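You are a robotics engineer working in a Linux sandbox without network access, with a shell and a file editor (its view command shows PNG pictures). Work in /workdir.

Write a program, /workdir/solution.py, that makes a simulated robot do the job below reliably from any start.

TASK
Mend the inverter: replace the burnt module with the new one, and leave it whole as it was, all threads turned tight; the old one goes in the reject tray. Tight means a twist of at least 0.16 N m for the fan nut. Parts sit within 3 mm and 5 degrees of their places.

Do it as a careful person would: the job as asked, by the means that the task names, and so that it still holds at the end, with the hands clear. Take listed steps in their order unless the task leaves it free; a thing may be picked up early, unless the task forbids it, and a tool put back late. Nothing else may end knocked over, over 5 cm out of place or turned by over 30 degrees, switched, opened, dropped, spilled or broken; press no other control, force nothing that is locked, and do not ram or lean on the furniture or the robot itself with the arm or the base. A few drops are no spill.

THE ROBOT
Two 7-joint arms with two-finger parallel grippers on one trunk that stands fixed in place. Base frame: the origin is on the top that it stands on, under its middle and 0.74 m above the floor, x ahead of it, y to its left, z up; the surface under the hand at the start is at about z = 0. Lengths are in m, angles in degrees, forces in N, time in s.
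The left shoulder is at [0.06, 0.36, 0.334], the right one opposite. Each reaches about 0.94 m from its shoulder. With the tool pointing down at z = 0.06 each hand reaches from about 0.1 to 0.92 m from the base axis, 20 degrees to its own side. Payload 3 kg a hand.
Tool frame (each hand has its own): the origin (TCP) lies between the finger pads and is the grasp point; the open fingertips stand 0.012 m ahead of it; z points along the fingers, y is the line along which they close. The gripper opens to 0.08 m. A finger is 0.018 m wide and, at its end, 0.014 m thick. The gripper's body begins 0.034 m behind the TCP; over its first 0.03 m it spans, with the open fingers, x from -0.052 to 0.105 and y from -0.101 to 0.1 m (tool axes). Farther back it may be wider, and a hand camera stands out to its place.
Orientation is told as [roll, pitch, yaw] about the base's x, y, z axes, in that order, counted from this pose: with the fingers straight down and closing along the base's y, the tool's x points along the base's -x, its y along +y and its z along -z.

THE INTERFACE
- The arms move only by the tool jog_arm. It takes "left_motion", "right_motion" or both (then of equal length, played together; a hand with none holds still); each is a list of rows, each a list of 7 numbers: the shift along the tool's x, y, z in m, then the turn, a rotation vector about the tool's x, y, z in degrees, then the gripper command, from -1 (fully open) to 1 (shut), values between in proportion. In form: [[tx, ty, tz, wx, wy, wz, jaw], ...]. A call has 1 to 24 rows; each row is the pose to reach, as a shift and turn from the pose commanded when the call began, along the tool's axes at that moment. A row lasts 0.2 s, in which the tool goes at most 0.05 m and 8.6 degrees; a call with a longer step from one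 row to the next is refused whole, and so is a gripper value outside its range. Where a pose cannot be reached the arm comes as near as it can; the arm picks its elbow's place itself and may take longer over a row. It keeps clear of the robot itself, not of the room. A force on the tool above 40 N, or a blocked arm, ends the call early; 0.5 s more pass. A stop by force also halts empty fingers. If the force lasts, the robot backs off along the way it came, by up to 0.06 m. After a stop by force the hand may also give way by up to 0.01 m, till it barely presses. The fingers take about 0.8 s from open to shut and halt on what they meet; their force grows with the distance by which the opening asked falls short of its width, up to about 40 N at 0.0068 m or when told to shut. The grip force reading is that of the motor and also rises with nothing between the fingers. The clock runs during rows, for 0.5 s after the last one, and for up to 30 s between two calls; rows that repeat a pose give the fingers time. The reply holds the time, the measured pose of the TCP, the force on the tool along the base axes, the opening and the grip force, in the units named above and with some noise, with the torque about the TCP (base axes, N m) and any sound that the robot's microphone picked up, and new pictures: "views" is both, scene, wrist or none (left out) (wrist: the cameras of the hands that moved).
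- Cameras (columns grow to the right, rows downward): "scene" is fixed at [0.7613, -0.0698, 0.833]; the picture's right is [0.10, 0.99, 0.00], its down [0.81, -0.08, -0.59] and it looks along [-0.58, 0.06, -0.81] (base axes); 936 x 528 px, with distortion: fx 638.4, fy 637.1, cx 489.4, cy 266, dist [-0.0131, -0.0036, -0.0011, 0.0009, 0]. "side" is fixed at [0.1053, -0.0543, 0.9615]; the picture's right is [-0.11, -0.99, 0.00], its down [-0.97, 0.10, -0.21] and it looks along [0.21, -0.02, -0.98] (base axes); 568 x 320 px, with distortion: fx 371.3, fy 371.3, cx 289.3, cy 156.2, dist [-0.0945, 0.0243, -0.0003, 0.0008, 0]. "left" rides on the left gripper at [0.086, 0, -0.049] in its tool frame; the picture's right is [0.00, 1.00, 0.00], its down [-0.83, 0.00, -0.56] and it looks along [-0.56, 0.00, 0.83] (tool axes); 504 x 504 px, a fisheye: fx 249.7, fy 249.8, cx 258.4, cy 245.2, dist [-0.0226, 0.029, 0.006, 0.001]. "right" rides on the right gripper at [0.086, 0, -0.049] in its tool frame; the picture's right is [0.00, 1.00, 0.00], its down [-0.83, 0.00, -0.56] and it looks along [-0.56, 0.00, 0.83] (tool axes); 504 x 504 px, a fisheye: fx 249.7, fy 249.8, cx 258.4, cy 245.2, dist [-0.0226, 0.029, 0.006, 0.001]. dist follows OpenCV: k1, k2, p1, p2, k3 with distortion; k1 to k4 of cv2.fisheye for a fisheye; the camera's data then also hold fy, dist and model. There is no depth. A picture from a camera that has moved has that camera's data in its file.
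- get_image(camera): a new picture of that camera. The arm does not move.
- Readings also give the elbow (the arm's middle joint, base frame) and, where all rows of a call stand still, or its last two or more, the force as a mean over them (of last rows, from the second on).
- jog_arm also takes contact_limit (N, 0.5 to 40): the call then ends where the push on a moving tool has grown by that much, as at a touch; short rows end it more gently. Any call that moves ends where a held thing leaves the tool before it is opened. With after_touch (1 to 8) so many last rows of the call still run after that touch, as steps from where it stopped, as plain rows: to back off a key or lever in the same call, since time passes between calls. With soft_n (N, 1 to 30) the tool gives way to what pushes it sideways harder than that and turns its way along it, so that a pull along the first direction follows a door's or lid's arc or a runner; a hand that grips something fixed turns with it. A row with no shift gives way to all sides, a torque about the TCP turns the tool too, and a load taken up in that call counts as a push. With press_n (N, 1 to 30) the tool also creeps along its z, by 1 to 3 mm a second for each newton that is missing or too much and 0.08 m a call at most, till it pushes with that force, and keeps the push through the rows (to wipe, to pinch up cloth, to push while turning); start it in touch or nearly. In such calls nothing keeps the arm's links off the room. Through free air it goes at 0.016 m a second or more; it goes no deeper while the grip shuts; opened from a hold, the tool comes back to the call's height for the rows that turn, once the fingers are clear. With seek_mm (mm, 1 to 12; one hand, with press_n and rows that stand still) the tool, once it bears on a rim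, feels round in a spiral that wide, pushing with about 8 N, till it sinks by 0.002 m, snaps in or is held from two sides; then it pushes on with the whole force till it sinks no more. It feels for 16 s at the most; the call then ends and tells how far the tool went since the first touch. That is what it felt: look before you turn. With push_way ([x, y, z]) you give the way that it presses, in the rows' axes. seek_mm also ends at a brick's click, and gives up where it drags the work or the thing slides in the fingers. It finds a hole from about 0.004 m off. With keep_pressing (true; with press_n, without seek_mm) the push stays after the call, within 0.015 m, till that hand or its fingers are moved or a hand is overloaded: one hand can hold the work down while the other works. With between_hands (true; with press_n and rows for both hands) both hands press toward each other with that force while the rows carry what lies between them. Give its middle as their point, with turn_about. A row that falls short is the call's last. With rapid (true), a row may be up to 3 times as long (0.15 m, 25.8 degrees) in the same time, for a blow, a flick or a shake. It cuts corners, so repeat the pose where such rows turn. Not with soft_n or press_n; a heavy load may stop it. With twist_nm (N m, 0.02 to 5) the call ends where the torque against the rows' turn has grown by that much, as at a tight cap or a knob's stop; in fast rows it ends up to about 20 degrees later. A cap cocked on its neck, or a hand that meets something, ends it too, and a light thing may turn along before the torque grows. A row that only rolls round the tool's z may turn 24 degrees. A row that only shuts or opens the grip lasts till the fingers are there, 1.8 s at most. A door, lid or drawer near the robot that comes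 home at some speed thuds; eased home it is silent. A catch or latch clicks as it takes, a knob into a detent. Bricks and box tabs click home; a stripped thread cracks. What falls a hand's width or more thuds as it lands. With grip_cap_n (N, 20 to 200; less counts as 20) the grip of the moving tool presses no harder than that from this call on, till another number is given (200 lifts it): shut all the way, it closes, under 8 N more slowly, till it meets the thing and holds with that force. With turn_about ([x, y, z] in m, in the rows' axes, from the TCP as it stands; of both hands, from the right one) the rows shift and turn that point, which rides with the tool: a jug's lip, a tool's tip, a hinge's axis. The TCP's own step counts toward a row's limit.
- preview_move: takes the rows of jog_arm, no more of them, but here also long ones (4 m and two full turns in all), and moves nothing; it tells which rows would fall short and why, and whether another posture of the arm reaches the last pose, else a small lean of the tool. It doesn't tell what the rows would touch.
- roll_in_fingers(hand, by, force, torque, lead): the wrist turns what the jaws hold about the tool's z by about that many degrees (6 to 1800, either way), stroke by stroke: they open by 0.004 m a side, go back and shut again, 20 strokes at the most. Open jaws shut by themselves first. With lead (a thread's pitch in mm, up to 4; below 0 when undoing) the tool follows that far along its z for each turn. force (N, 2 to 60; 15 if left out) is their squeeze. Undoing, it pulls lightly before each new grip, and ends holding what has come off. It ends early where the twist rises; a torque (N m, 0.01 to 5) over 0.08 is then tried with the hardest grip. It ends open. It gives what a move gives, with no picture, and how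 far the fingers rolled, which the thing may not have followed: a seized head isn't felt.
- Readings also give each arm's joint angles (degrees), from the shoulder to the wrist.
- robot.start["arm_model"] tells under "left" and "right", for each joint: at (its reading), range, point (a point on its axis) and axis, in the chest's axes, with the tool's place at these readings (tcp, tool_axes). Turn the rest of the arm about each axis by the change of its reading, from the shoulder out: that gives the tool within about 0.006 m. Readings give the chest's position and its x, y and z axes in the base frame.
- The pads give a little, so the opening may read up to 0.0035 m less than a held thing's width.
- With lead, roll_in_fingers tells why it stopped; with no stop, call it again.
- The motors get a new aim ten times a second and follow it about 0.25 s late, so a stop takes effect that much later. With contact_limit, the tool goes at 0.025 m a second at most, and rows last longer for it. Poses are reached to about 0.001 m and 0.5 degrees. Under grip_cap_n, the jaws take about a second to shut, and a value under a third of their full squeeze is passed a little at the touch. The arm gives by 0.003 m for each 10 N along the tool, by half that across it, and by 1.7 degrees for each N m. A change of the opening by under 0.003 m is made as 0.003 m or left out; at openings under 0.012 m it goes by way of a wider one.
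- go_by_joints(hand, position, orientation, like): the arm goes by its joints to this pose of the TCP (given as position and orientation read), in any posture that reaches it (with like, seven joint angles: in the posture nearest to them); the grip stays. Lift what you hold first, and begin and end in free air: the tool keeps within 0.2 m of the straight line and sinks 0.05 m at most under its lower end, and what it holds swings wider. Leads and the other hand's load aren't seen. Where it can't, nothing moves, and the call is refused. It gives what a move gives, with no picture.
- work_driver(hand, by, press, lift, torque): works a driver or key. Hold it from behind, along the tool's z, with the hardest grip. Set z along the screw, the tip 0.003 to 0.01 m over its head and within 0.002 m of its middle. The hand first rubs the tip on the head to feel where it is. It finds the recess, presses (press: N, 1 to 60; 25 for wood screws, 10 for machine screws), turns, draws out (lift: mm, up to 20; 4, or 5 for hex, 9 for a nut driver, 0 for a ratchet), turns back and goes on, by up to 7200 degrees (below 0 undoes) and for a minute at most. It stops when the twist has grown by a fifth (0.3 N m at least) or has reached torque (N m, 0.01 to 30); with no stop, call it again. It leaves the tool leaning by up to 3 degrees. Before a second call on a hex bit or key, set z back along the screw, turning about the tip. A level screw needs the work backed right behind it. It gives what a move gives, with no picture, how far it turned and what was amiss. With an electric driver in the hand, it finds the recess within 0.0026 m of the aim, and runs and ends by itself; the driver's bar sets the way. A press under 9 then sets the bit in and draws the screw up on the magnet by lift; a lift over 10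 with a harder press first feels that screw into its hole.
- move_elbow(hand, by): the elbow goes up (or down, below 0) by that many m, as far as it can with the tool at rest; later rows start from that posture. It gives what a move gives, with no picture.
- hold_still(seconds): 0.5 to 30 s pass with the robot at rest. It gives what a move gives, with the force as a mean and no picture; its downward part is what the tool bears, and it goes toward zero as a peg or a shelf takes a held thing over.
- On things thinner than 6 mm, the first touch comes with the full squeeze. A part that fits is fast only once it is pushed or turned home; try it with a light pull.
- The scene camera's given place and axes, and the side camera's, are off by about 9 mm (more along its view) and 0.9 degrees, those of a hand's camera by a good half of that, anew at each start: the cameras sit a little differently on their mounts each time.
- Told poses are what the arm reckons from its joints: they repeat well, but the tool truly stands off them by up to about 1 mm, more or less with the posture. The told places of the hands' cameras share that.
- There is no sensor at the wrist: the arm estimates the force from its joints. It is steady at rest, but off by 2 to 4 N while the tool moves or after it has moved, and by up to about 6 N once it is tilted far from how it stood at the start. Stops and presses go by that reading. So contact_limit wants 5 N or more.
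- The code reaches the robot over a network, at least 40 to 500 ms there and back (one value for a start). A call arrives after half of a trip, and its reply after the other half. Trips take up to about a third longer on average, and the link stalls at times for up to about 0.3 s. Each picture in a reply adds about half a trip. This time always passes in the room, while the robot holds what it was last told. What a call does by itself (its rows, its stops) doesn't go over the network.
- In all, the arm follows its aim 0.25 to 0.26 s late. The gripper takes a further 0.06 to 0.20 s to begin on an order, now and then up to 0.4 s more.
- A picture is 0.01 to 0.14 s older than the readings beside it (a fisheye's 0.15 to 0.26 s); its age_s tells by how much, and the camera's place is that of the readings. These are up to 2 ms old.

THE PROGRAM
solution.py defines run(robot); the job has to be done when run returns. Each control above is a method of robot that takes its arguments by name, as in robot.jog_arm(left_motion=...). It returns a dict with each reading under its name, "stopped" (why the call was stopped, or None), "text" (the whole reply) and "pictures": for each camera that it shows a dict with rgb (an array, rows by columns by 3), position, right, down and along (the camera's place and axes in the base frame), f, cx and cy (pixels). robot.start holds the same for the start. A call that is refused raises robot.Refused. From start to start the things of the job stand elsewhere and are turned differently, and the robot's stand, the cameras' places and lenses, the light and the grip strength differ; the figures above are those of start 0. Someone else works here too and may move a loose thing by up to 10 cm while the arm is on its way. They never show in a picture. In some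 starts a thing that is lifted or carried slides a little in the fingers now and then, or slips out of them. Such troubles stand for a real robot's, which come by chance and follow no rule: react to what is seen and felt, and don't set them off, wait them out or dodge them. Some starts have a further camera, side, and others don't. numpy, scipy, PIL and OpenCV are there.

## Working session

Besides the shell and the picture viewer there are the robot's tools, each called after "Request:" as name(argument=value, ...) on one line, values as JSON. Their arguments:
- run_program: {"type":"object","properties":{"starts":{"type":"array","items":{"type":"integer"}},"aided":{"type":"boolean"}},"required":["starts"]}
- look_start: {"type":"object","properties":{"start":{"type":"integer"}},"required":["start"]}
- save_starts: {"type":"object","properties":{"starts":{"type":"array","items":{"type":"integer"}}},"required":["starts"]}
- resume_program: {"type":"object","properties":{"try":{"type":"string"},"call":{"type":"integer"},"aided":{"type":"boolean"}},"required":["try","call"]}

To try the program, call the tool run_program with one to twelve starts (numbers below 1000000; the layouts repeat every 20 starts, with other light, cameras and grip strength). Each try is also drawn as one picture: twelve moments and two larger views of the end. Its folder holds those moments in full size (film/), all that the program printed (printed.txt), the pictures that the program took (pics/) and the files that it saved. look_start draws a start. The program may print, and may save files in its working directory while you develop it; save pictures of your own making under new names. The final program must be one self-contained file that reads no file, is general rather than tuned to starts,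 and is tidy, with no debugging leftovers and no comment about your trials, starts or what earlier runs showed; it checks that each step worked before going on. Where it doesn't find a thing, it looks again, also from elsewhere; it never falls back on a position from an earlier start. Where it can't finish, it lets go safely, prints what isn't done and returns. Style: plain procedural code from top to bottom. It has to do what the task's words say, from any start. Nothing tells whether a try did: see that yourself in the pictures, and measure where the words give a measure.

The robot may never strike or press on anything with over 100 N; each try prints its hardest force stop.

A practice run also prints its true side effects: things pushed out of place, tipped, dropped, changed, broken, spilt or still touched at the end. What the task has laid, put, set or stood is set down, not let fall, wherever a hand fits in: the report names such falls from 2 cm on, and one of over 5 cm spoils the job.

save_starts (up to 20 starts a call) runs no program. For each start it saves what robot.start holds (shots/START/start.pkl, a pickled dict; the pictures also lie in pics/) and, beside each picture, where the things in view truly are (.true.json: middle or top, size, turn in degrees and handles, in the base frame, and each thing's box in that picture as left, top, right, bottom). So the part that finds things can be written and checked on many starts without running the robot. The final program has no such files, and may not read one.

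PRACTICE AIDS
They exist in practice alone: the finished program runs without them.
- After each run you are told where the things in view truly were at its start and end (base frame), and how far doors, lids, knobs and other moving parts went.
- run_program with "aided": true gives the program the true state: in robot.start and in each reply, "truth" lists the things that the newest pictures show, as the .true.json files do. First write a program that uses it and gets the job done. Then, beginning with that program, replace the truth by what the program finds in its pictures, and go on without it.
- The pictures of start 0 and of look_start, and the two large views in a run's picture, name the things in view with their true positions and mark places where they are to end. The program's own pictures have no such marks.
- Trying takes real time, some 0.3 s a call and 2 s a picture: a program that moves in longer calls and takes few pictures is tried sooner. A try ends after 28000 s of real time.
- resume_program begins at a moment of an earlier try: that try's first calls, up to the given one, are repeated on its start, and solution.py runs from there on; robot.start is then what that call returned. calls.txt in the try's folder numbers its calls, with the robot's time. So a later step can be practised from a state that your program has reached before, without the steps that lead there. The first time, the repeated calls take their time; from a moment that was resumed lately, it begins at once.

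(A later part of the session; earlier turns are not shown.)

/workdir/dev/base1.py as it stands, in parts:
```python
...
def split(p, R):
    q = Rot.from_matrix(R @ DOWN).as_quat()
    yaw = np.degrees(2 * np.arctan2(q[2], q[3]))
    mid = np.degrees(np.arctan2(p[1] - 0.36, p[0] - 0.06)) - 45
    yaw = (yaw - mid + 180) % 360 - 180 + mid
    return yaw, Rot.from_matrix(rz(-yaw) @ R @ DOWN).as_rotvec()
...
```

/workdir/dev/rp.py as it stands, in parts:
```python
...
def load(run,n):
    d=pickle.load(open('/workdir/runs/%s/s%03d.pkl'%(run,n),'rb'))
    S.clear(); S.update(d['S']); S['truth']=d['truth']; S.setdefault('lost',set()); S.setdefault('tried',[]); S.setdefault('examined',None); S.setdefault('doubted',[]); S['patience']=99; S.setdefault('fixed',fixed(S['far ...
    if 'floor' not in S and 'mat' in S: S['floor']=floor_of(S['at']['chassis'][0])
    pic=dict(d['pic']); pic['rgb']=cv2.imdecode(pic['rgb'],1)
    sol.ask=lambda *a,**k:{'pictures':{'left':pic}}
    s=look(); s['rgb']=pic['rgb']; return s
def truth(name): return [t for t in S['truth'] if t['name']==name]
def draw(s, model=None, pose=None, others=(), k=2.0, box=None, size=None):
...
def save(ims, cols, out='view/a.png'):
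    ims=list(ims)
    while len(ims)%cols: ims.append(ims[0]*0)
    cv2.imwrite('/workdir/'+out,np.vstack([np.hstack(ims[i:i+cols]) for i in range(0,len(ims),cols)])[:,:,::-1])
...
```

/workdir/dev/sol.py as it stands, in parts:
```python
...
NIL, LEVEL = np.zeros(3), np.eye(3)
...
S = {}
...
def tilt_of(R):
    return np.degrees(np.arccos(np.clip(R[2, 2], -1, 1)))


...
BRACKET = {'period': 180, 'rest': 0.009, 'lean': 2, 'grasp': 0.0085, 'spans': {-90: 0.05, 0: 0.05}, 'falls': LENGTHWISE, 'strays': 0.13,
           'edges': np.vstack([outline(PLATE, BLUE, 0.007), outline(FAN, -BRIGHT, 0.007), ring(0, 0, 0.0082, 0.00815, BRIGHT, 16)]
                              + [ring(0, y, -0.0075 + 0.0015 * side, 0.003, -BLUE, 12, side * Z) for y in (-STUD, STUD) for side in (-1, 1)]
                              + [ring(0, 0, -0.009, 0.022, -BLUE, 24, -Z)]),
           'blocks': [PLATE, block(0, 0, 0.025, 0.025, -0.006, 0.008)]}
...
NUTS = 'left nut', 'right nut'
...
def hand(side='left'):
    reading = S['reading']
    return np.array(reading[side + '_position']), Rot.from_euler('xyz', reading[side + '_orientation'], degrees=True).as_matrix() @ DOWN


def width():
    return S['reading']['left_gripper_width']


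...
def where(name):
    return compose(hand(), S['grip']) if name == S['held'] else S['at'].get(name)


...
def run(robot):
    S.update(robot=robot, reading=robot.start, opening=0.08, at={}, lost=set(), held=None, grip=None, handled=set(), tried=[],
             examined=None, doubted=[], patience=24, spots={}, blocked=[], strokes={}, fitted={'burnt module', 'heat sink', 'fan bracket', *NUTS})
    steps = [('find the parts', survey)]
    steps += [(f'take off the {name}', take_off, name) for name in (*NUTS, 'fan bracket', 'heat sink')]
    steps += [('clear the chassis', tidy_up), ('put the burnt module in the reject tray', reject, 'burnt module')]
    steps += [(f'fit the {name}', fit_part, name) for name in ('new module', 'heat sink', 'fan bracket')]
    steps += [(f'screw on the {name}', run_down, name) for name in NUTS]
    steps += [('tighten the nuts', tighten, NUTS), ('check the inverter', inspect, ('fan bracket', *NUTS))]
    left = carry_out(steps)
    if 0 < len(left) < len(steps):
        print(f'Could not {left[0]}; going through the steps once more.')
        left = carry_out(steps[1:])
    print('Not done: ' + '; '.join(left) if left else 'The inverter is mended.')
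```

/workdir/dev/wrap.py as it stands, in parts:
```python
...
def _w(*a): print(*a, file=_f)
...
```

```bash
cd /workdir; R="025_start0 025_start3 025_start6 025_start9 025_start10 025_start11 025_start14 025_start16"; sed -i 's/ring(0, 0, -0.009, 0.022, -BLUE/ring(0, 0, -0.009, 0.0206, -BLUE/' dev/sol.py; python dev/t18.py "fan bracket" $R; sed -i 's/outline(FAN, -BRIGHT, 0.007)/outline(FAN, BLACK, 0.007)/' dev/sol.py; python dev/t18.py "fan bracket" $R
cat > dev/h_drop3.py <<'E'

_ask2 = ask
_D = {'rng': None, 'n': {}}
def ask(control, **a):
    name = S['held']
    if _D['rng'] is None:
        st = S['robot'].start; _D['rng'] = np.random.default_rng(int(abs(st['left_position'][0] * 1e4 + st['right_position'][1] * 1e5)) + SEED)
    rng = _D['rng']
    if control == 'jog_arm' and name in DROPS and 'left_motion' in a and np.hypot(*a['left_motion'][-1][:2]) > 0.1 and tilt_of(where(name)[1]) < 10:
        rows = a['left_motion']; c = where('chassis')[0]
        near = [k for k, r in enumerate(rows) if 0.01 < np.linalg.norm((hand()[0] + hand()[1] @ r[:3] - c)[:2]) < 0.11]
        key = name, 'new module' in S['fitted']
        if near and key not in _D['n']:
            _D['n'][key] = 1
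            if rng.random() < DROPS[name][key[1]]:
                k = max(0, int(rng.choice(near)) - 1); jaw = 1 - (width() + .008) / .04
                rows = [r if i < k else r[:6] + [jaw] for i, r in enumerate(rows[:k + 3])]
                _ask2('jog_arm', left_motion=rows)
                r = _ask2('jog_arm', left_motion=[[0, 0, 0, 0, 0, 0, 1]]); _w('DROP', name, 'row', k); print('DROP', name)
                return {**r, 'stopped': 'the held thing left the tool'}
    return _ask2(control, **a)
class _Enough(BaseException): pass
def run_down(name): raise _Enough()
_run2 = run
def run(robot):
    try: _run2(robot)
    except _Enough: print('REACHED THE NUTS', S['reading']['time_s'], 'cpu %.0f' % time.process_time())
E
cp dev/sol.py dev/sol_029.py; (cat dev/sol.py dev/wrap.py; echo "SEED = 1; DROPS = {'fan bracket': (.9, .4), 'heat sink': (.5, .4)}"; cat dev/h_drop3.py) | sed 's/patience=24/patience=8/' > solution.py; python -c "import ast;ast.parse(open('solution.py').read())"
```

```text
  bad 025_start10 16 fan bracket True e 2.4 tilt 0.2/0 q 0.71
  fan bracket            n60 err 0.93/2.0 tilt 0.24/0.5 q old 0.89/0.74 new 0.89/0.74
  fan bracket hand       n24 err 0.91/2.4 tilt 0.30/0.7 q old 0.71/0.65 new 0.71/0.65
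  bad 025_start10 16 fan bracket True e 2.4 tilt 0.2/0 q 0.71
  fan bracket            n60 err 0.96/2.1 tilt 0.27/0.8 q old 0.89/0.74 new 0.92/0.74
  fan bracket hand       n24 err 0.91/2.4 tilt 0.30/0.7 q old 0.71/0.65 new 0.71/0.65
```

Request:
run_program(starts=[0,1,2,4,5,7,8,12,13,15,17,18], aided=true)

```text
start 0: the program ran to its end; ended at 876 s after 302 calls; force stops 0; side effects: none; picture: runs/029_start0/film.png
truly, at the start (base frame, m): finned heat sink middle [0.304, 0.045, 0.06], turned -90.0 degrees; fan bracket middle [0.304, 0.045, 0.084], turned -90.0 degrees; new module middle [0.272, -0.096, 0.021], turned -20.0 degrees; fan nut middle [0.304, 0.107, 0.085], turned -90.0 degrees; fan nut middle [0.304, -0.017, 0.085], turned -90.0 degrees; burnt module middle [0.304, 0.045, 0.035], turned -90.0 degrees; reject tray top [0.287, -0.27, 0.012], turned -90.0 degrees; inverter leaflet middle [0.615, 0.004, 0.133], turned -94.0 degrees; inverter chassis middle [0.322, 0.045, 0.047], turned -90.0 degrees; repair kit board middle [0.327, 0.045, 0.006], turned -90.0 degrees; reject tray middle [0.287, -0.27, 0.023], turned -90.0 degrees
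truly, at the end (base frame, m): finned heat sink middle [0.34, 0.094, 0.047], turned -86.0 degrees; fan bracket middle [0.41, -0.149, 0.017], turned -90.0 degrees; new module middle [0.272, -0.095, 0.021], turned -20.0 degrees; fan nut middle [0.21, 0.05, 0.015], turned -87.0 degrees; fan nut middle [0.21, -0.019, 0.015], turned -60.0 degrees; burnt module middle [0.304, 0.045, 0.035], turned -90.0 degrees; reject tray top [0.287, -0.27, 0.012], turned -90.0 degrees; inverter chassis middle [0.322, 0.045, 0.047], turned -90.0 degrees; repair kit board middle [0.327, 0.045, 0.006], turned -90.0 degrees; reject tray middle [0.287, -0.27, 0.023], turned -90.0 degrees; inverter leaflet middle [0.615, 0.004, 0.133], turned -94.0 degrees
DROP heat sink
Mishap: the heat sink has slipped out of the fingers
Mishap: the heat sink is nowhere to be seen
Could not clear the chassis; going through the steps once more.
Mishap: the heat sink is nowhere to be seen
Not done: clear the chassis; put the burnt module in the reject tray; fit the new module; fit the heat sink; fit the fan bracket; screw on the left nut; screw on the right nut; tighten the nuts; check the inverter
time 875.9 cpu 450 MB 303

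start 1: the program ran to its end; ended at 869 s after 320 calls; force stops 0; side effects: none; picture: runs/029_start1/film.png
truly, at the start (base frame, m): finned heat sink middle [0.354, -0.055, 0.06], turned -90.0 degrees; fan bracket middle [0.354, -0.055, 0.084], turned -90.0 degrees; new module middle [0.251, -0.041, 0.018], turned 100.0 degrees; fan nut middle [0.354, 0.007, 0.085], turned -90.0 degrees; fan nut middle [0.354, -0.117, 0.085], turned -90.0 degrees; burnt module middle [0.354, -0.055, 0.035], turned -90.0 degrees; reject tray top [0.337, -0.37, 0.012], turned -90.0 degrees; inverter leaflet middle [0.671, -0.05, 0.133], turned -94.0 degrees; inverter chassis middle [0.372, -0.055, 0.047], turned -90.0 degrees; repair kit board middle [0.377, -0.055, 0.006], turned -90.0 degrees; reject tray middle [0.337, -0.37, 0.023], turned -90.0 degrees
truly, at the end (base frame, m): finned heat sink middle [0.26, -0.037, 0.043], turned -105.0 degrees; fan bracket middle [0.45, -0.22, 0.017], turned -135.0 degrees; new module middle [0.247, -0.042, 0.018], turned 104.0 degrees; fan nut middle [0.26, 0.07, 0.015], turned -147.0 degrees; fan nut middle [0.261, -0.181, 0.015], turned -142.0 degrees; burnt module middle [0.354, -0.055, 0.035], turned -90.0 degrees; reject tray top [0.337, -0.37, 0.012], turned -90.0 degrees; inverter chassis middle [0.372, -0.055, 0.047], turned -90.0 degrees; repair kit board middle [0.377, -0.055, 0.006], turned -90.0 degrees; inverter leaflet middle [0.671, -0.05, 0.133], turned -94.0 degrees; reject tray middle [0.337, -0.37, 0.023], turned -90.0 degrees
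DROP fan bracket
Mishap: the fan bracket has slipped out of the fingers
DROP heat sink
Mishap: the heat sink has slipped out of the fingers
Mishap: the heat sink is nowhere to be seen
Could not clear the chassis; going through the steps once more.
Mishap: the heat sink is nowhere to be seen
Not done: clear the chassis; put the burnt module in the reject tray; fit the new module; fit the heat sink; fit the fan bracket; screw on the left nut; screw on the right nut; tighten the nuts; check the inverter
time 868.5 cpu 511 MB 333

start 2: the program ran to its end; ended at 717 s after 401 calls; force stops 0; side effects: none; picture: runs/029_start2/film.png
truly, at the start (base frame, m): finned heat sink middle [0.254, 0.045, 0.06], turned -90.0 degrees; fan bracket middle [0.254, 0.045, 0.084], turned -90.0 degrees; new module middle [0.113, -0.096, 0.015], turned 163.0 degrees; fan nut middle [0.254, 0.107, 0.085], turned -90.0 degrees; fan nut middle [0.254, -0.017, 0.085], turned -90.0 degrees; burnt module middle [0.254, 0.045, 0.035], turned -90.0 degrees; reject tray top [0.237, -0.27, 0.012], turned -90.0 degrees; circuit board middle [0.875, 0.372, 0.118], turned 179.0 degrees; inverter leaflet middle [0.556, -0.028, 0.133], turned -91.0 degrees
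truly, at the end (base frame, m): finned heat sink middle [0.251, 0.047, 0.06], turned -90.0 degrees; fan bracket middle [0.252, 0.048, 0.084], turned -90.0 degrees; new module middle [0.252, 0.048, 0.035], turned -90.0 degrees; fan nut middle [0.401, 0.05, 0.015], turned -68.0 degrees; fan nut middle [0.281, -0.151, 0.015], turned -132.0 degrees; burnt module middle [0.238, -0.273, 0.022], turned -120.0 degrees; reject tray top [0.237, -0.27, 0.012], turned -90.0 degrees; inverter chassis middle [0.27, 0.048, 0.047], turned -90.0 degrees; repair kit board middle [0.277, 0.045, 0.006], turned -90.0 degrees; inverter leaflet middle [0.556, -0.028, 0.133], turned -91.0 degrees; reject tray middle [0.237, -0.27, 0.023], turned -90.0 degrees
DROP fan bracket
Mishap: the fan bracket has slipped out of the fingers
DROP fan bracket
Mishap: the fan bracket has slipped out of the fingers
Mishap: the fan bracket has shifted in the fingers
REACHED THE NUTS 717.0 cpu 160

start 4: the program ran to its end; ended at 874 s after 339 calls; force stops 0; side effects: none; picture: runs/029_start4/film.png
truly, at the start (base frame, m): finned heat sink middle [0.304, 0.045, 0.06], turned -90.0 degrees; fan bracket middle [0.304, 0.045, 0.084], turned -90.0 degrees; new module middle [0.184, -0.022, 0.018], turned -138.0 degrees; fan nut middle [0.304, 0.107, 0.085], turned -90.0 degrees; fan nut middle [0.304, -0.017, 0.085], turned -90.0 degrees; burnt module middle [0.304, 0.045, 0.035], turned -90.0 degrees; reject tray top [0.287, -0.27, 0.012], turned -90.0 degrees; inverter leaflet middle [0.612, -0.067, 0.133], turned -89.0 degrees; inverter chassis middle [0.322, 0.045, 0.047], turned -90.0 degrees; reject tray middle [0.287, -0.27, 0.023], turned -90.0 degrees; repair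 kit board middle [0.327, 0.045, 0.006], turned -90.0 degrees
truly, at the end (base frame, m): finned heat sink middle [0.336, 0.105, 0.047], turned -83.0 degrees; fan bracket middle [0.41, -0.15, 0.017], turned -90.0 degrees; new module middle [0.184, -0.022, 0.018], turned -138.0 degrees; fan nut middle [0.211, 0.06, 0.015], turned -58.0 degrees; fan nut middle [0.21, -0.08, 0.015], turned -148.0 degrees; burnt module middle [0.304, 0.045, 0.035], turned -90.0 degrees; reject tray top [0.287, -0.27, 0.012], turned -90.0 degrees; inverter chassis middle [0.322, 0.045, 0.047], turned -90.0 degrees; repair kit board middle [0.327, 0.045, 0.006], turned -90.0 degrees; reject tray middle [0.287, -0.27, 0.023], turned -90.0 degrees; inverter leaflet middle [0.612, -0.067, 0.133], turned -89.0 degrees
Mishap: the fan bracket has slipped out of the fingers
DROP fan bracket
Mishap: the fan bracket has slipped out of the fingers
DROP heat sink
Mishap: the heat sink has slipped out of the fingers
Mishap: the heat sink is nowhere to be seen
Could not clear the chassis; going through the steps once more.
Mishap: the heat sink is nowhere to be seen
Not done: clear the chassis; put the burnt module in the reject tray; fit the new module; fit the heat sink; fit the fan bracket; screw on the left nut; screw on the right nut; tighten the nuts; check the inverter
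time 874.3 cpu 505 MB 332

start 5: the program ran to its end; ended at 952 s after 392 calls; force stops 0; side effects: none; picture: runs/029_start5/film.png
truly, at the start (base frame, m): finned heat sink middle [0.354, -0.005, 0.06], turned -90.0 degrees; fan bracket middle [0.354, -0.005, 0.084], turned -90.0 degrees; new module middle [0.237, -0.041, 0.018], turned 45.0 degrees; fan nut middle [0.354, 0.057, 0.085], turned -90.0 degrees; fan nut middle [0.354, -0.067, 0.085], turned -90.0 degrees; burnt module middle [0.354, -0.005, 0.035], turned -90.0 degrees; reject tray top [0.337, -0.32, 0.012], turned -90.0 degrees; inverter leaflet middle [0.674, -0.034, 0.133], turned -88.0 degrees; reject tray middle [0.337, -0.32, 0.023], turned -90.0 degrees; inverter chassis middle [0.372, -0.005, 0.047], turned -90.0 degrees; repair kit board middle [0.377, -0.005, 0.006], turned -90.0 degrees
truly, at the end (base frame, m): finned heat sink middle [0.384, 0.072, 0.047], turned -78.0 degrees; fan bracket middle [0.459, -0.2, 0.017], turned -90.0 degrees; new module middle [0.354, -0.005, 0.035], turned 90.0 degrees; fan nut middle [0.26, 0.04, 0.015], turned -61.0 degrees; fan nut middle [0.26, -0.129, 0.015], turned -148.0 degrees; burnt module middle [0.339, -0.322, 0.022], turned -120.0 degrees; reject tray top [0.337, -0.32, 0.012], turned -90.0 degrees; inverter chassis middle [0.372, -0.005, 0.047], turned -90.0 degrees; repair kit board middle [0.377, -0.005, 0.006], turned -90.0 degrees; reject tray middle [0.337, -0.32, 0.023], turned -90.0 degrees; inverter leaflet middle [0.674, -0.034, 0.133], turned -88.0 degrees
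DROP fan bracket
Mishap: the fan bracket has slipped out of the fingers
DROP heat sink
Mishap: the heat sink has slipped out of the fingers
Mishap: the heat sink is nowhere to be seen
Could not fit the heat sink; going through the steps once more.
Mishap: the heat sink is nowhere to be seen
Not done: clear the chassis; put the burnt module in the reject tray; fit the new module; fit the heat sink; fit the fan bracket; screw on the left nut; screw on the right nut; tighten the nuts; check the inverter
time 951.4 cpu 371 MB 307

start 7: the program ran to its end; ended at 806 s after 317 calls; force stops 0; side effects: none; picture: runs/029_start7/film.png
truly, at the start (base frame, m): finned heat sink middle [0.354, -0.005, 0.06], turned -90.0 degrees; fan bracket middle [0.354, -0.005, 0.084], turned -90.0 degrees; new module middle [0.212, -0.17, 0.015], turned 11.0 degrees; fan nut middle [0.354, 0.057, 0.085], turned -90.0 degrees; fan nut middle [0.354, -0.067, 0.085], turned -90.0 degrees; burnt module middle [0.354, -0.005, 0.035], turned -90.0 degrees; reject tray top [0.337, -0.32, 0.012], turned -90.0 degrees; inverter leaflet middle [0.667, 0.051, 0.133], turned -89.0 degrees; inverter chassis middle [0.372, -0.005, 0.047], turned -90.0 degrees; repair kit board middle [0.377, -0.005, 0.006], turned -90.0 degrees; reject tray middle [0.337, -0.32, 0.023], turned -90.0 degrees
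truly, at the end (base frame, m): finned heat sink middle [0.241, 0.011, 0.032], turned -56.0 degrees; fan bracket middle [0.45, -0.169, 0.017], turned -135.0 degrees; new module middle [0.211, -0.17, 0.015], turned 11.0 degrees; fan nut middle [0.269, -0.003, 0.015], turned -61.0 degrees; fan nut middle [0.26, 0.06, 0.015], turned -57.0 degrees; burnt module middle [0.354, -0.005, 0.035], turned -90.0 degrees; reject tray top [0.337, -0.32, 0.012], turned -90.0 degrees; inverter chassis middle [0.372, -0.005, 0.047], turned -90.0 degrees; repair kit board middle [0.377, -0.005, 0.006], turned -90.0 degrees; reject tray middle [0.337, -0.32, 0.023], turned -90.0 degrees; inverter leaflet middle [0.667, 0.051, 0.133], turned -89.0 degrees
DROP fan bracket
Mishap: the fan bracket has slipped out of the fingers
DROP heat sink
Mishap: the heat sink has slipped out of the fingers
Mishap: the heat sink is nowhere to be seen
Could not clear the chassis; going through the steps once more.
Mishap: the heat sink is nowhere to be seen
Not done: clear the chassis; put the burnt module in the reject tray; fit the new module; fit the heat sink; fit the fan bracket; screw on the left nut; screw on the right nut; tighten the nuts; check the inverter
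time 805.6 cpu 457 MB 333

start 8: the program ran to its end; ended at 1052 s after 796 calls; force stops 0; side effects: none; picture: runs/029_start8/film.png
truly, at the start (base frame, m): finned heat sink middle [0.254, 0.045, 0.06], turned -90.0 degrees; fan bracket middle [0.254, 0.045, 0.084], turned -90.0 degrees; new module middle [0.154, -0.058, 0.018], turned 178.0 degrees; fan nut middle [0.254, 0.107, 0.085], turned -90.0 degrees; fan nut middle [0.254, -0.017, 0.085], turned -90.0 degrees; burnt module middle [0.254, 0.045, 0.035], turned -90.0 degrees; reject tray top [0.237, -0.27, 0.012], turned -90.0 degrees; inverter leaflet middle [0.554, 0.031, 0.133], turned -94.0 degrees; circuit board middle [0.875, 0.372, 0.118], turned 179.0 degrees; reject tray middle [0.237, -0.27, 0.023], turned -90.0 degrees
truly, at the end (base frame, m): finned heat sink middle [0.386, 0.277, 0.033], turned -96.0 degrees; fan bracket middle [0.36, -0.15, 0.017], turned -91.0 degrees; new module middle [0.154, -0.058, 0.018], turned 178.0 degrees; fan nut middle [0.401, 0.05, 0.015], turned -52.0 degrees; fan nut middle [0.28, -0.15, 0.015], turned -134.0 degrees; burnt module middle [0.254, 0.045, 0.035], turned -90.0 degrees; reject tray top [0.237, -0.27, 0.012], turned -90.0 degrees; inverter chassis middle [0.272, 0.045, 0.047], turned -90.0 degrees; repair kit board middle [0.277, 0.045, 0.006], turned -90.0 degrees; inverter leaflet middle [0.554, 0.031, 0.133], turned -94.0 degrees; reject tray middle [0.237, -0.27, 0.023], turned -90.0 degrees
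DROP heat sink
Mishap: the heat sink has slipped out of the fingers
Mishap: the fingers met something beside the heat sink
Mishap: the fingers met something beside the heat sink
Mishap: the fingers met something beside the heat sink
Mishap: something is in the way of the heat sink
Mishap while withdrawing: there is no free spot for the heat sink
Mishap while withdrawing: there is no free spot for the heat sink
Mishap: the heat sink is nowhere to be seen
Could not clear the chassis; going through the steps once more.
Mishap: the heat sink is nowhere to be seen
Not done: clear the chassis; put the burnt module in the reject tray; fit the new module; fit the heat sink; fit the fan bracket; screw on the left nut; screw on the right nut; tighten the nuts; check the inverter
time 1051.5 cpu 497 MB 302

start 12: the program ran to its end; ended at 572 s after 328 calls; force stops 0; side effects: none; picture: runs/029_start12/film.png
truly, at the start (base frame, m): finned heat sink middle [0.354, 0.045, 0.06], turned -90.0 degrees; fan bracket middle [0.354, 0.045, 0.084], turned -90.0 degrees; new module middle [0.222, -0.141, 0.017], turned 123.0 degrees; fan nut middle [0.354, 0.107, 0.085], turned -90.0 degrees; fan nut middle [0.354, -0.017, 0.085], turned -90.0 degrees; burnt module middle [0.354, 0.045, 0.035], turned -90.0 degrees; reject tray top [0.337, -0.27, 0.012], turned -90.0 degrees; inverter leaflet middle [0.652, -0.021, 0.133], turned -89.0 degrees; inverter chassis middle [0.372, 0.045, 0.047], turned -90.0 degrees; reject tray middle [0.337, -0.27, 0.023], turned -90.0 degrees; repair kit board middle [0.377, 0.045, 0.006], turned -90.0 degrees
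truly, at the end (base frame, m): finned heat sink middle [0.354, 0.045, 0.06], turned -90.0 degrees; fan bracket middle [0.355, 0.045, 0.084], turned -90.0 degrees; new module middle [0.354, 0.045, 0.035], turned 90.0 degrees; fan nut middle [0.261, 0.04, 0.015], turned -62.0 degrees; fan nut middle [0.26, -0.081, 0.015], turned -139.0 degrees; burnt module middle [0.338, -0.271, 0.022], turned -120.0 degrees; reject tray top [0.337, -0.27, 0.012], turned -90.0 degrees; inverter chassis middle [0.372, 0.045, 0.047], turned -90.0 degrees; repair kit board middle [0.377, 0.045, 0.006], turned -90.0 degrees; inverter leaflet middle [0.652, -0.021, 0.133], turned -89.0 degrees; reject tray middle [0.337, -0.27, 0.023], turned -90.0 degrees
DROP fan bracket
Mishap: the fan bracket has slipped out of the fingers
REACHED THE NUTS 572.2 cpu 152

start 13: the program ran to its end; ended at 580 s after 298 calls; force stops 0; side effects: none; picture: runs/029_start13/film.png
truly, at the start (base frame, m): finned heat sink middle [0.354, 0.045, 0.06], turned -90.0 degrees; fan bracket middle [0.354, 0.045, 0.084], turned -90.0 degrees; new module middle [0.244, -0.077, 0.018], turned 70.0 degrees; fan nut middle [0.354, 0.107, 0.085], turned -90.0 degrees; fan nut middle [0.354, -0.017, 0.085], turned -90.0 degrees; burnt module middle [0.354, 0.045, 0.035], turned -90.0 degrees; reject tray top [0.337, -0.27, 0.012], turned -90.0 degrees; inverter leaflet middle [0.677, -0.054, 0.133], turned -87.0 degrees; reject tray middle [0.337, -0.27, 0.023], turned -90.0 degrees; inverter chassis middle [0.372, 0.045, 0.047], turned -90.0 degrees; repair kit board middle [0.377, 0.045, 0.006], turned -90.0 degrees
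truly, at the end (base frame, m): finned heat sink middle [0.36, 0.239, 0.023], turned -90.0 degrees; fan bracket middle [0.447, -0.072, 0.026], turned -168.0 degrees; new module middle [0.244, -0.077, 0.018], turned 70.0 degrees; fan nut middle [0.26, 0.039, 0.015], turned 122.0 degrees; fan nut middle [0.261, 0.11, 0.015], turned -113.0 degrees; burnt module middle [0.354, 0.045, 0.035], turned -90.0 degrees; reject tray top [0.337, -0.27, 0.012], turned -90.0 degrees; inverter chassis middle [0.372, 0.045, 0.047], turned -90.0 degrees; repair kit board middle [0.377, 0.045, 0.006], turned -90.0 degrees; inverter leaflet middle [0.677, -0.054, 0.133], turned -87.0 degrees; reject tray middle [0.337, -0.27, 0.023], turned -90.0 degrees
DROP fan bracket
Mishap: the fan bracket has slipped out of the fingers
Mishap: there is no room to take the fan bracket
Mishap: there is no room to take the fan bracket
Mishap: there is no room to take the fan bracket
Mishap: there is no room to take the fan bracket
Mishap: there is no room to take the fan bracket
Mishap: there is no room to take the fan bracket
Could not clear the chassis; going through the steps once more.
Mishap: there is no room to take the fan bracket
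Mishap: there is no room to take the fan bracket
Mishap: there is no room to take the fan bracket
Mishap: there is no room to take the fan bracket
Mishap: there is no room to take the fan bracket
Mishap: there is no room to take the fan bracket
Not done: clear the chassis; put the burnt module in the reject tray; fit the new module; fit the heat sink; fit the fan bracket; screw on the left nut; screw on the right nut; tighten the nuts; check the inverter
time 580.3 cpu 192 MB 332

start 15: the program ran to its end; ended at 946 s after 334 calls; force stops 0; side effects: none; picture: runs/029_start15/film.png
truly, at the start (base frame, m): finned heat sink middle [0.304, 0.045, 0.06], turned -90.0 degrees; fan bracket middle [0.304, 0.045, 0.084], turned -90.0 degrees; new module middle [0.183, -0.107, 0.018], turned -13.0 degrees; fan nut middle [0.304, 0.107, 0.085], turned -90.0 degrees; fan nut middle [0.304, -0.017, 0.085], turned -90.0 degrees; burnt module middle [0.304, 0.045, 0.035], turned -90.0 degrees; reject tray top [0.287, -0.27, 0.012], turned -90.0 degrees; inverter leaflet middle [0.62, 0.13, 0.133], turned -87.0 degrees; reject tray middle [0.287, -0.27, 0.023], turned -90.0 degrees; inverter chassis middle [0.322, 0.045, 0.047], turned -90.0 degrees; repair kit board middle [0.327, 0.045, 0.006], turned -90.0 degrees
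truly, at the end (base frame, m): finned heat sink middle [0.345, 0.054, 0.057], turned -89.0 degrees; fan bracket middle [0.37, -0.131, 0.017], turned -1.0 degrees; new module middle [0.183, -0.107, 0.018], turned -13.0 degrees; fan nut middle [0.21, 0.04, 0.015], turned -105.0 degrees; fan nut middle [0.209, -0.03, 0.015], turned -113.0 degrees; burnt module middle [0.304, 0.045, 0.035], turned -90.0 degrees; reject tray top [0.287, -0.27, 0.012], turned -90.0 degrees; inverter chassis middle [0.322, 0.045, 0.047], turned -90.0 degrees; repair kit board middle [0.327, 0.045, 0.006], turned -90.0 degrees; reject tray middle [0.287, -0.27, 0.023], turned -90.0 degrees; inverter leaflet middle [0.62, 0.13, 0.133], turned -87.0 degrees
DROP fan bracket
Mishap: the fan bracket has slipped out of the fingers
DROP heat sink
Mishap: the heat sink has slipped out of the fingers
Mishap: the heat sink is nowhere to be seen
Could not clear the chassis; going through the steps once more.
Mishap: the heat sink is nowhere to be seen
Not done: clear the chassis; put the burnt module in the reject tray; fit the new module; fit the heat sink; fit the fan bracket; screw on the left nut; screw on the right nut; tighten the nuts; check the inverter
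time 945.8 cpu 488 MB 338

start 17: the program ran to its end; ended at 940 s after 333 calls; force stops 0; side effects: none; picture: runs/029_start17/film.png
truly, at the start (base frame, m): finned heat sink middle [0.254, -0.055, 0.06], turned -90.0 degrees; fan bracket middle [0.254, -0.055, 0.084], turned -90.0 degrees; new module middle [0.13, -0.222, 0.018], turned -23.0 degrees; fan nut middle [0.254, 0.007, 0.085], turned -90.0 degrees; fan nut middle [0.254, -0.117, 0.085], turned -90.0 degrees; burnt module middle [0.254, -0.055, 0.035], turned -90.0 degrees; reject tray top [0.237, -0.37, 0.012], turned -90.0 degrees; inverter leaflet middle [0.561, -0.023, 0.133], turned -94.0 degrees; reject tray middle [0.237, -0.37, 0.023], turned -90.0 degrees; inverter chassis middle [0.272, -0.055, 0.047], turned -90.0 degrees
truly, at the end (base frame, m): finned heat sink middle [0.293, -0.047, 0.047], turned -86.0 degrees; fan bracket middle [0.319, -0.232, 0.017], turned -1.0 degrees; new module middle [0.13, -0.222, 0.018], turned -23.0 degrees; fan nut middle [0.16, -0.08, 0.015], turned -49.0 degrees; fan nut middle [0.161, -0.15, 0.015], turned -48.0 degrees; burnt module middle [0.254, -0.055, 0.035], turned -90.0 degrees; reject tray top [0.237, -0.37, 0.012], turned -90.0 degrees; inverter chassis middle [0.272, -0.055, 0.047], turned -90.0 degrees; repair kit board middle [0.277, -0.055, 0.006], turned -90.0 degrees; inverter leaflet middle [0.561, -0.023, 0.133], turned -94.0 degrees; reject tray middle [0.237, -0.37, 0.023], turned -90.0 degrees
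DROP fan bracket
Mishap: the fan bracket has slipped out of the fingers
DROP heat sink
Mishap: the heat sink has slipped out of the fingers
Mishap: the heat sink is nowhere to be seen
Could not clear the chassis; going through the steps once more.
Mishap: the heat sink is nowhere to be seen
Not done: clear the chassis; put the burnt module in the reject tray; fit the new module; fit the heat sink; fit the fan bracket; screw on the left nut; screw on the right nut; tighten the nuts; check the inverter
time 940.0 cpu 510 MB 329

start 18: the program ran to its end; ended at 619 s after 366 calls; force stops 0; side effects: none; picture: runs/029_start18/film.png
truly, at the start (base frame, m): finned heat sink middle [0.304, -0.005, 0.06], turned -90.0 degrees; fan bracket middle [0.304, -0.005, 0.084], turned -90.0 degrees; new module middle [0.161, -0.208, 0.015], turned 167.0 degrees; fan nut middle [0.304, 0.057, 0.085], turned -90.0 degrees; fan nut middle [0.304, -0.067, 0.085], turned -90.0 degrees; burnt module middle [0.304, -0.005, 0.035], turned -90.0 degrees; reject tray top [0.287, -0.32, 0.012], turned -90.0 degrees; inverter leaflet middle [0.618, -0.054, 0.133], turned -87.0 degrees; reject tray middle [0.287, -0.32, 0.023], turned -90.0 degrees; inverter chassis middle [0.322, -0.005, 0.047], turned -90.0 degrees; repair kit board middle [0.327, -0.005, 0.006], turned -90.0 degrees
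truly, at the end (base frame, m): finned heat sink middle [0.304, -0.005, 0.06], turned -90.0 degrees; fan bracket middle [0.304, -0.005, 0.084], turned -91.0 degrees; new module middle [0.303, -0.004, 0.035], turned -91.0 degrees; fan nut middle [0.211, 0.0, 0.015], turned -113.0 degrees; fan nut middle [0.21, -0.13, 0.015], turned 158.0 degrees; burnt module middle [0.288, -0.319, 0.022], turned -120.0 degrees; reject tray top [0.287, -0.32, 0.012], turned -90.0 degrees; inverter chassis middle [0.321, -0.005, 0.047], turned -91.0 degrees; repair kit board middle [0.327, -0.005, 0.006], turned -90.0 degrees; inverter leaflet middle [0.618, -0.054, 0.133], turned -87.0 degrees; reject tray middle [0.287, -0.32, 0.023], turned -90.0 degrees
DROP fan bracket
Mishap: the fan bracket has slipped out of the fingers
REACHED THE NUTS 618.6 cpu 148
```

```bash
cd /workdir; cat > dev/t30.py <<'E'
from rp import *
import re
ims=[]; C=[]
for st in (0,1,4,5,7,8,13,15,17,2,12,18):
    run='029_start%d'%st
    L=open('/workdir/runs/%s/log.txt'%run).read().split('\n'); armed=None
    for i,l in enumerate(L):
        if l.startswith('DROP'): armed=l
        if armed and l.startswith('>> examine'):
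            name=l.split("'")[1]; ns=[]; j=i
            while not L[j].startswith(('<< examine','!! examine')):
                if L[j].startswith('  shot'): ns.append(int(L[j].split()[1]))
                j+=1
            s=load(run,ns[-1]); tn={'heat sink': 'finned heat sink'}.get(name,name); t=[t for t in truth(tn) if 'centre' in t][0]
            print(run,name,ns,l[-20:],L[j][11:],t['centre'],t['yaw'],t['tilt']); armed=None
            C.append((run,ns,name,eval(l.split("'")[3]),t['centre'],t['yaw'],t['tilt']))
pickle.dump(C,open('/workdir/dev/cases029.pkl','wb'))
K=[c for c in C if c[2]=='heat sink']
for part,out in ((K[:4],'view/a.png'),(K[4:8],'view/b.png')):
    save([draw(load(c[0],n),None,(np.array(c[4]),LEVEL),size=280,k=1.8) for c in part for n in c[1]],3,out)
E
python dev/t30.py
```

```text
029_start0 heat sink [20, 21, 22]  '[0.3227, 0.1099]'] None | 0 54.8s [0.34, 0.094, 0.047] -86.0 90
029_start1 fan bracket [16, 17, 18] '[0.3699, -0.0827]'] [399.0, -66.1, 72.8] y0.3 t41.3 | 162.6667 97.7s [0.399, -0.066, 0.073] -90.0 41
029_start1 heat sink [25, 26, 27] '[0.3536, -0.0219]'] None | 0 32.9s [0.26, -0.037, 0.043] -105.0 180
029_start4 fan bracket [21, 22, 23]  '[0.3188, 0.0165]'] [351.8, 25.7, 73.3] y3.9 t33.1 | 191.6667 100.1s [0.352, 0.026, 0.074] -86.0 33
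029_start4 heat sink [30, 31, 32]  '[0.3226, 0.1093]'] None | 0 30.2s [0.336, 0.105, 0.047] -83.0 90
029_start5 fan bracket [16, 17, 18] '[0.3695, -0.0334]'] [354.8, -5.6, 84.0] y0.6 t0.2 | 176.6667 4.0s [0.354, -0.005, 0.084] -90.0 0
029_start5 heat sink [40, 41, 42]  '[0.3515, 0.0921]'] None | 0 57.2s [0.384, 0.072, 0.047] -78.0 90
029_start7 fan bracket [16, 17, 18] '[0.3697, -0.0327]'] [398.7, -13.6, 73.7] y-0.3 t39.9 | 148.3333 73.3s [0.399, -0.013, 0.074] -91.0 40
029_start7 heat sink [25, 26, 27]  '[0.3524, 0.0275]'] None | 0 57.2s [0.241, 0.011, 0.032] -56.0 164
029_start8 heat sink [20, 21, 22]  '[0.2702, 0.0728]'] [285.1, 108.3, 66.7] y6.7 t43.1 | 193.0 58.3s [0.285, 0.108, 0.066] -79.0 43
029_start13 fan bracket [16, 17, 18] '[0.3947, -0.0261]'] [446.4, -71.7, 25.2] y-77.4 t157.5 | 180.6667 94.1s [0.447, -0.072, 0.026] -168.0 158
029_start15 fan bracket [16, 17, 18] '[0.3342, -0.0108]'] [337.8, 7.8, 47.8] y0.9 t90.1 | 93.3333 95.8s [0.338, 0.008, 0.047] -90.0 90
029_start15 heat sink [24, 25, 26]  '[0.3127, 0.0775]'] None | 0 30.1s [0.345, 0.054, 0.057] -89.0 134
029_start17 fan bracket [16, 17, 18] '[0.2843, -0.1108]'] [296.3, -130.9, 46.1] y-1.5 t132.9 | 144.3333 99.4s [0.296, -0.131, 0.046] -92.0 134
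029_start17 heat sink [24, 25, 26] '[0.2618, -0.0226]'] None | 0 29.7s [0.293, -0.047, 0.047] -86.0 90
029_start2 fan bracket [16, 17, 18]  '[0.2684, 0.0174]'] [254.2, 46.0, 89.7] y2.2 t4.3 | 162.3333 4.0s [0.255, 0.046, 0.09] -88.0 4
029_start2 fan bracket [45, 46, 47] '[0.2822, -0.0083]'] [295.9, -30.8, 47.8] y-7.6 t124.1 | 127.0 90.9s [0.296, -0.031, 0.048] -98.0 124
029_start12 fan bracket [16, 17, 18] '[0.3843, -0.0109]'] [391.2, -24.1, 45.1] y-8.2 t139.8 | 131.6667 91.9s [0.391, -0.024, 0.045] -98.0 140
029_start18 fan bracket [16, 17, 18] '[0.3357, -0.0604]'] [346.1, -59.9, 47.2] y-1.9 t90.1 | 100.6667 77.6s [0.346, -0.059, 0.047] -91.0 90
```

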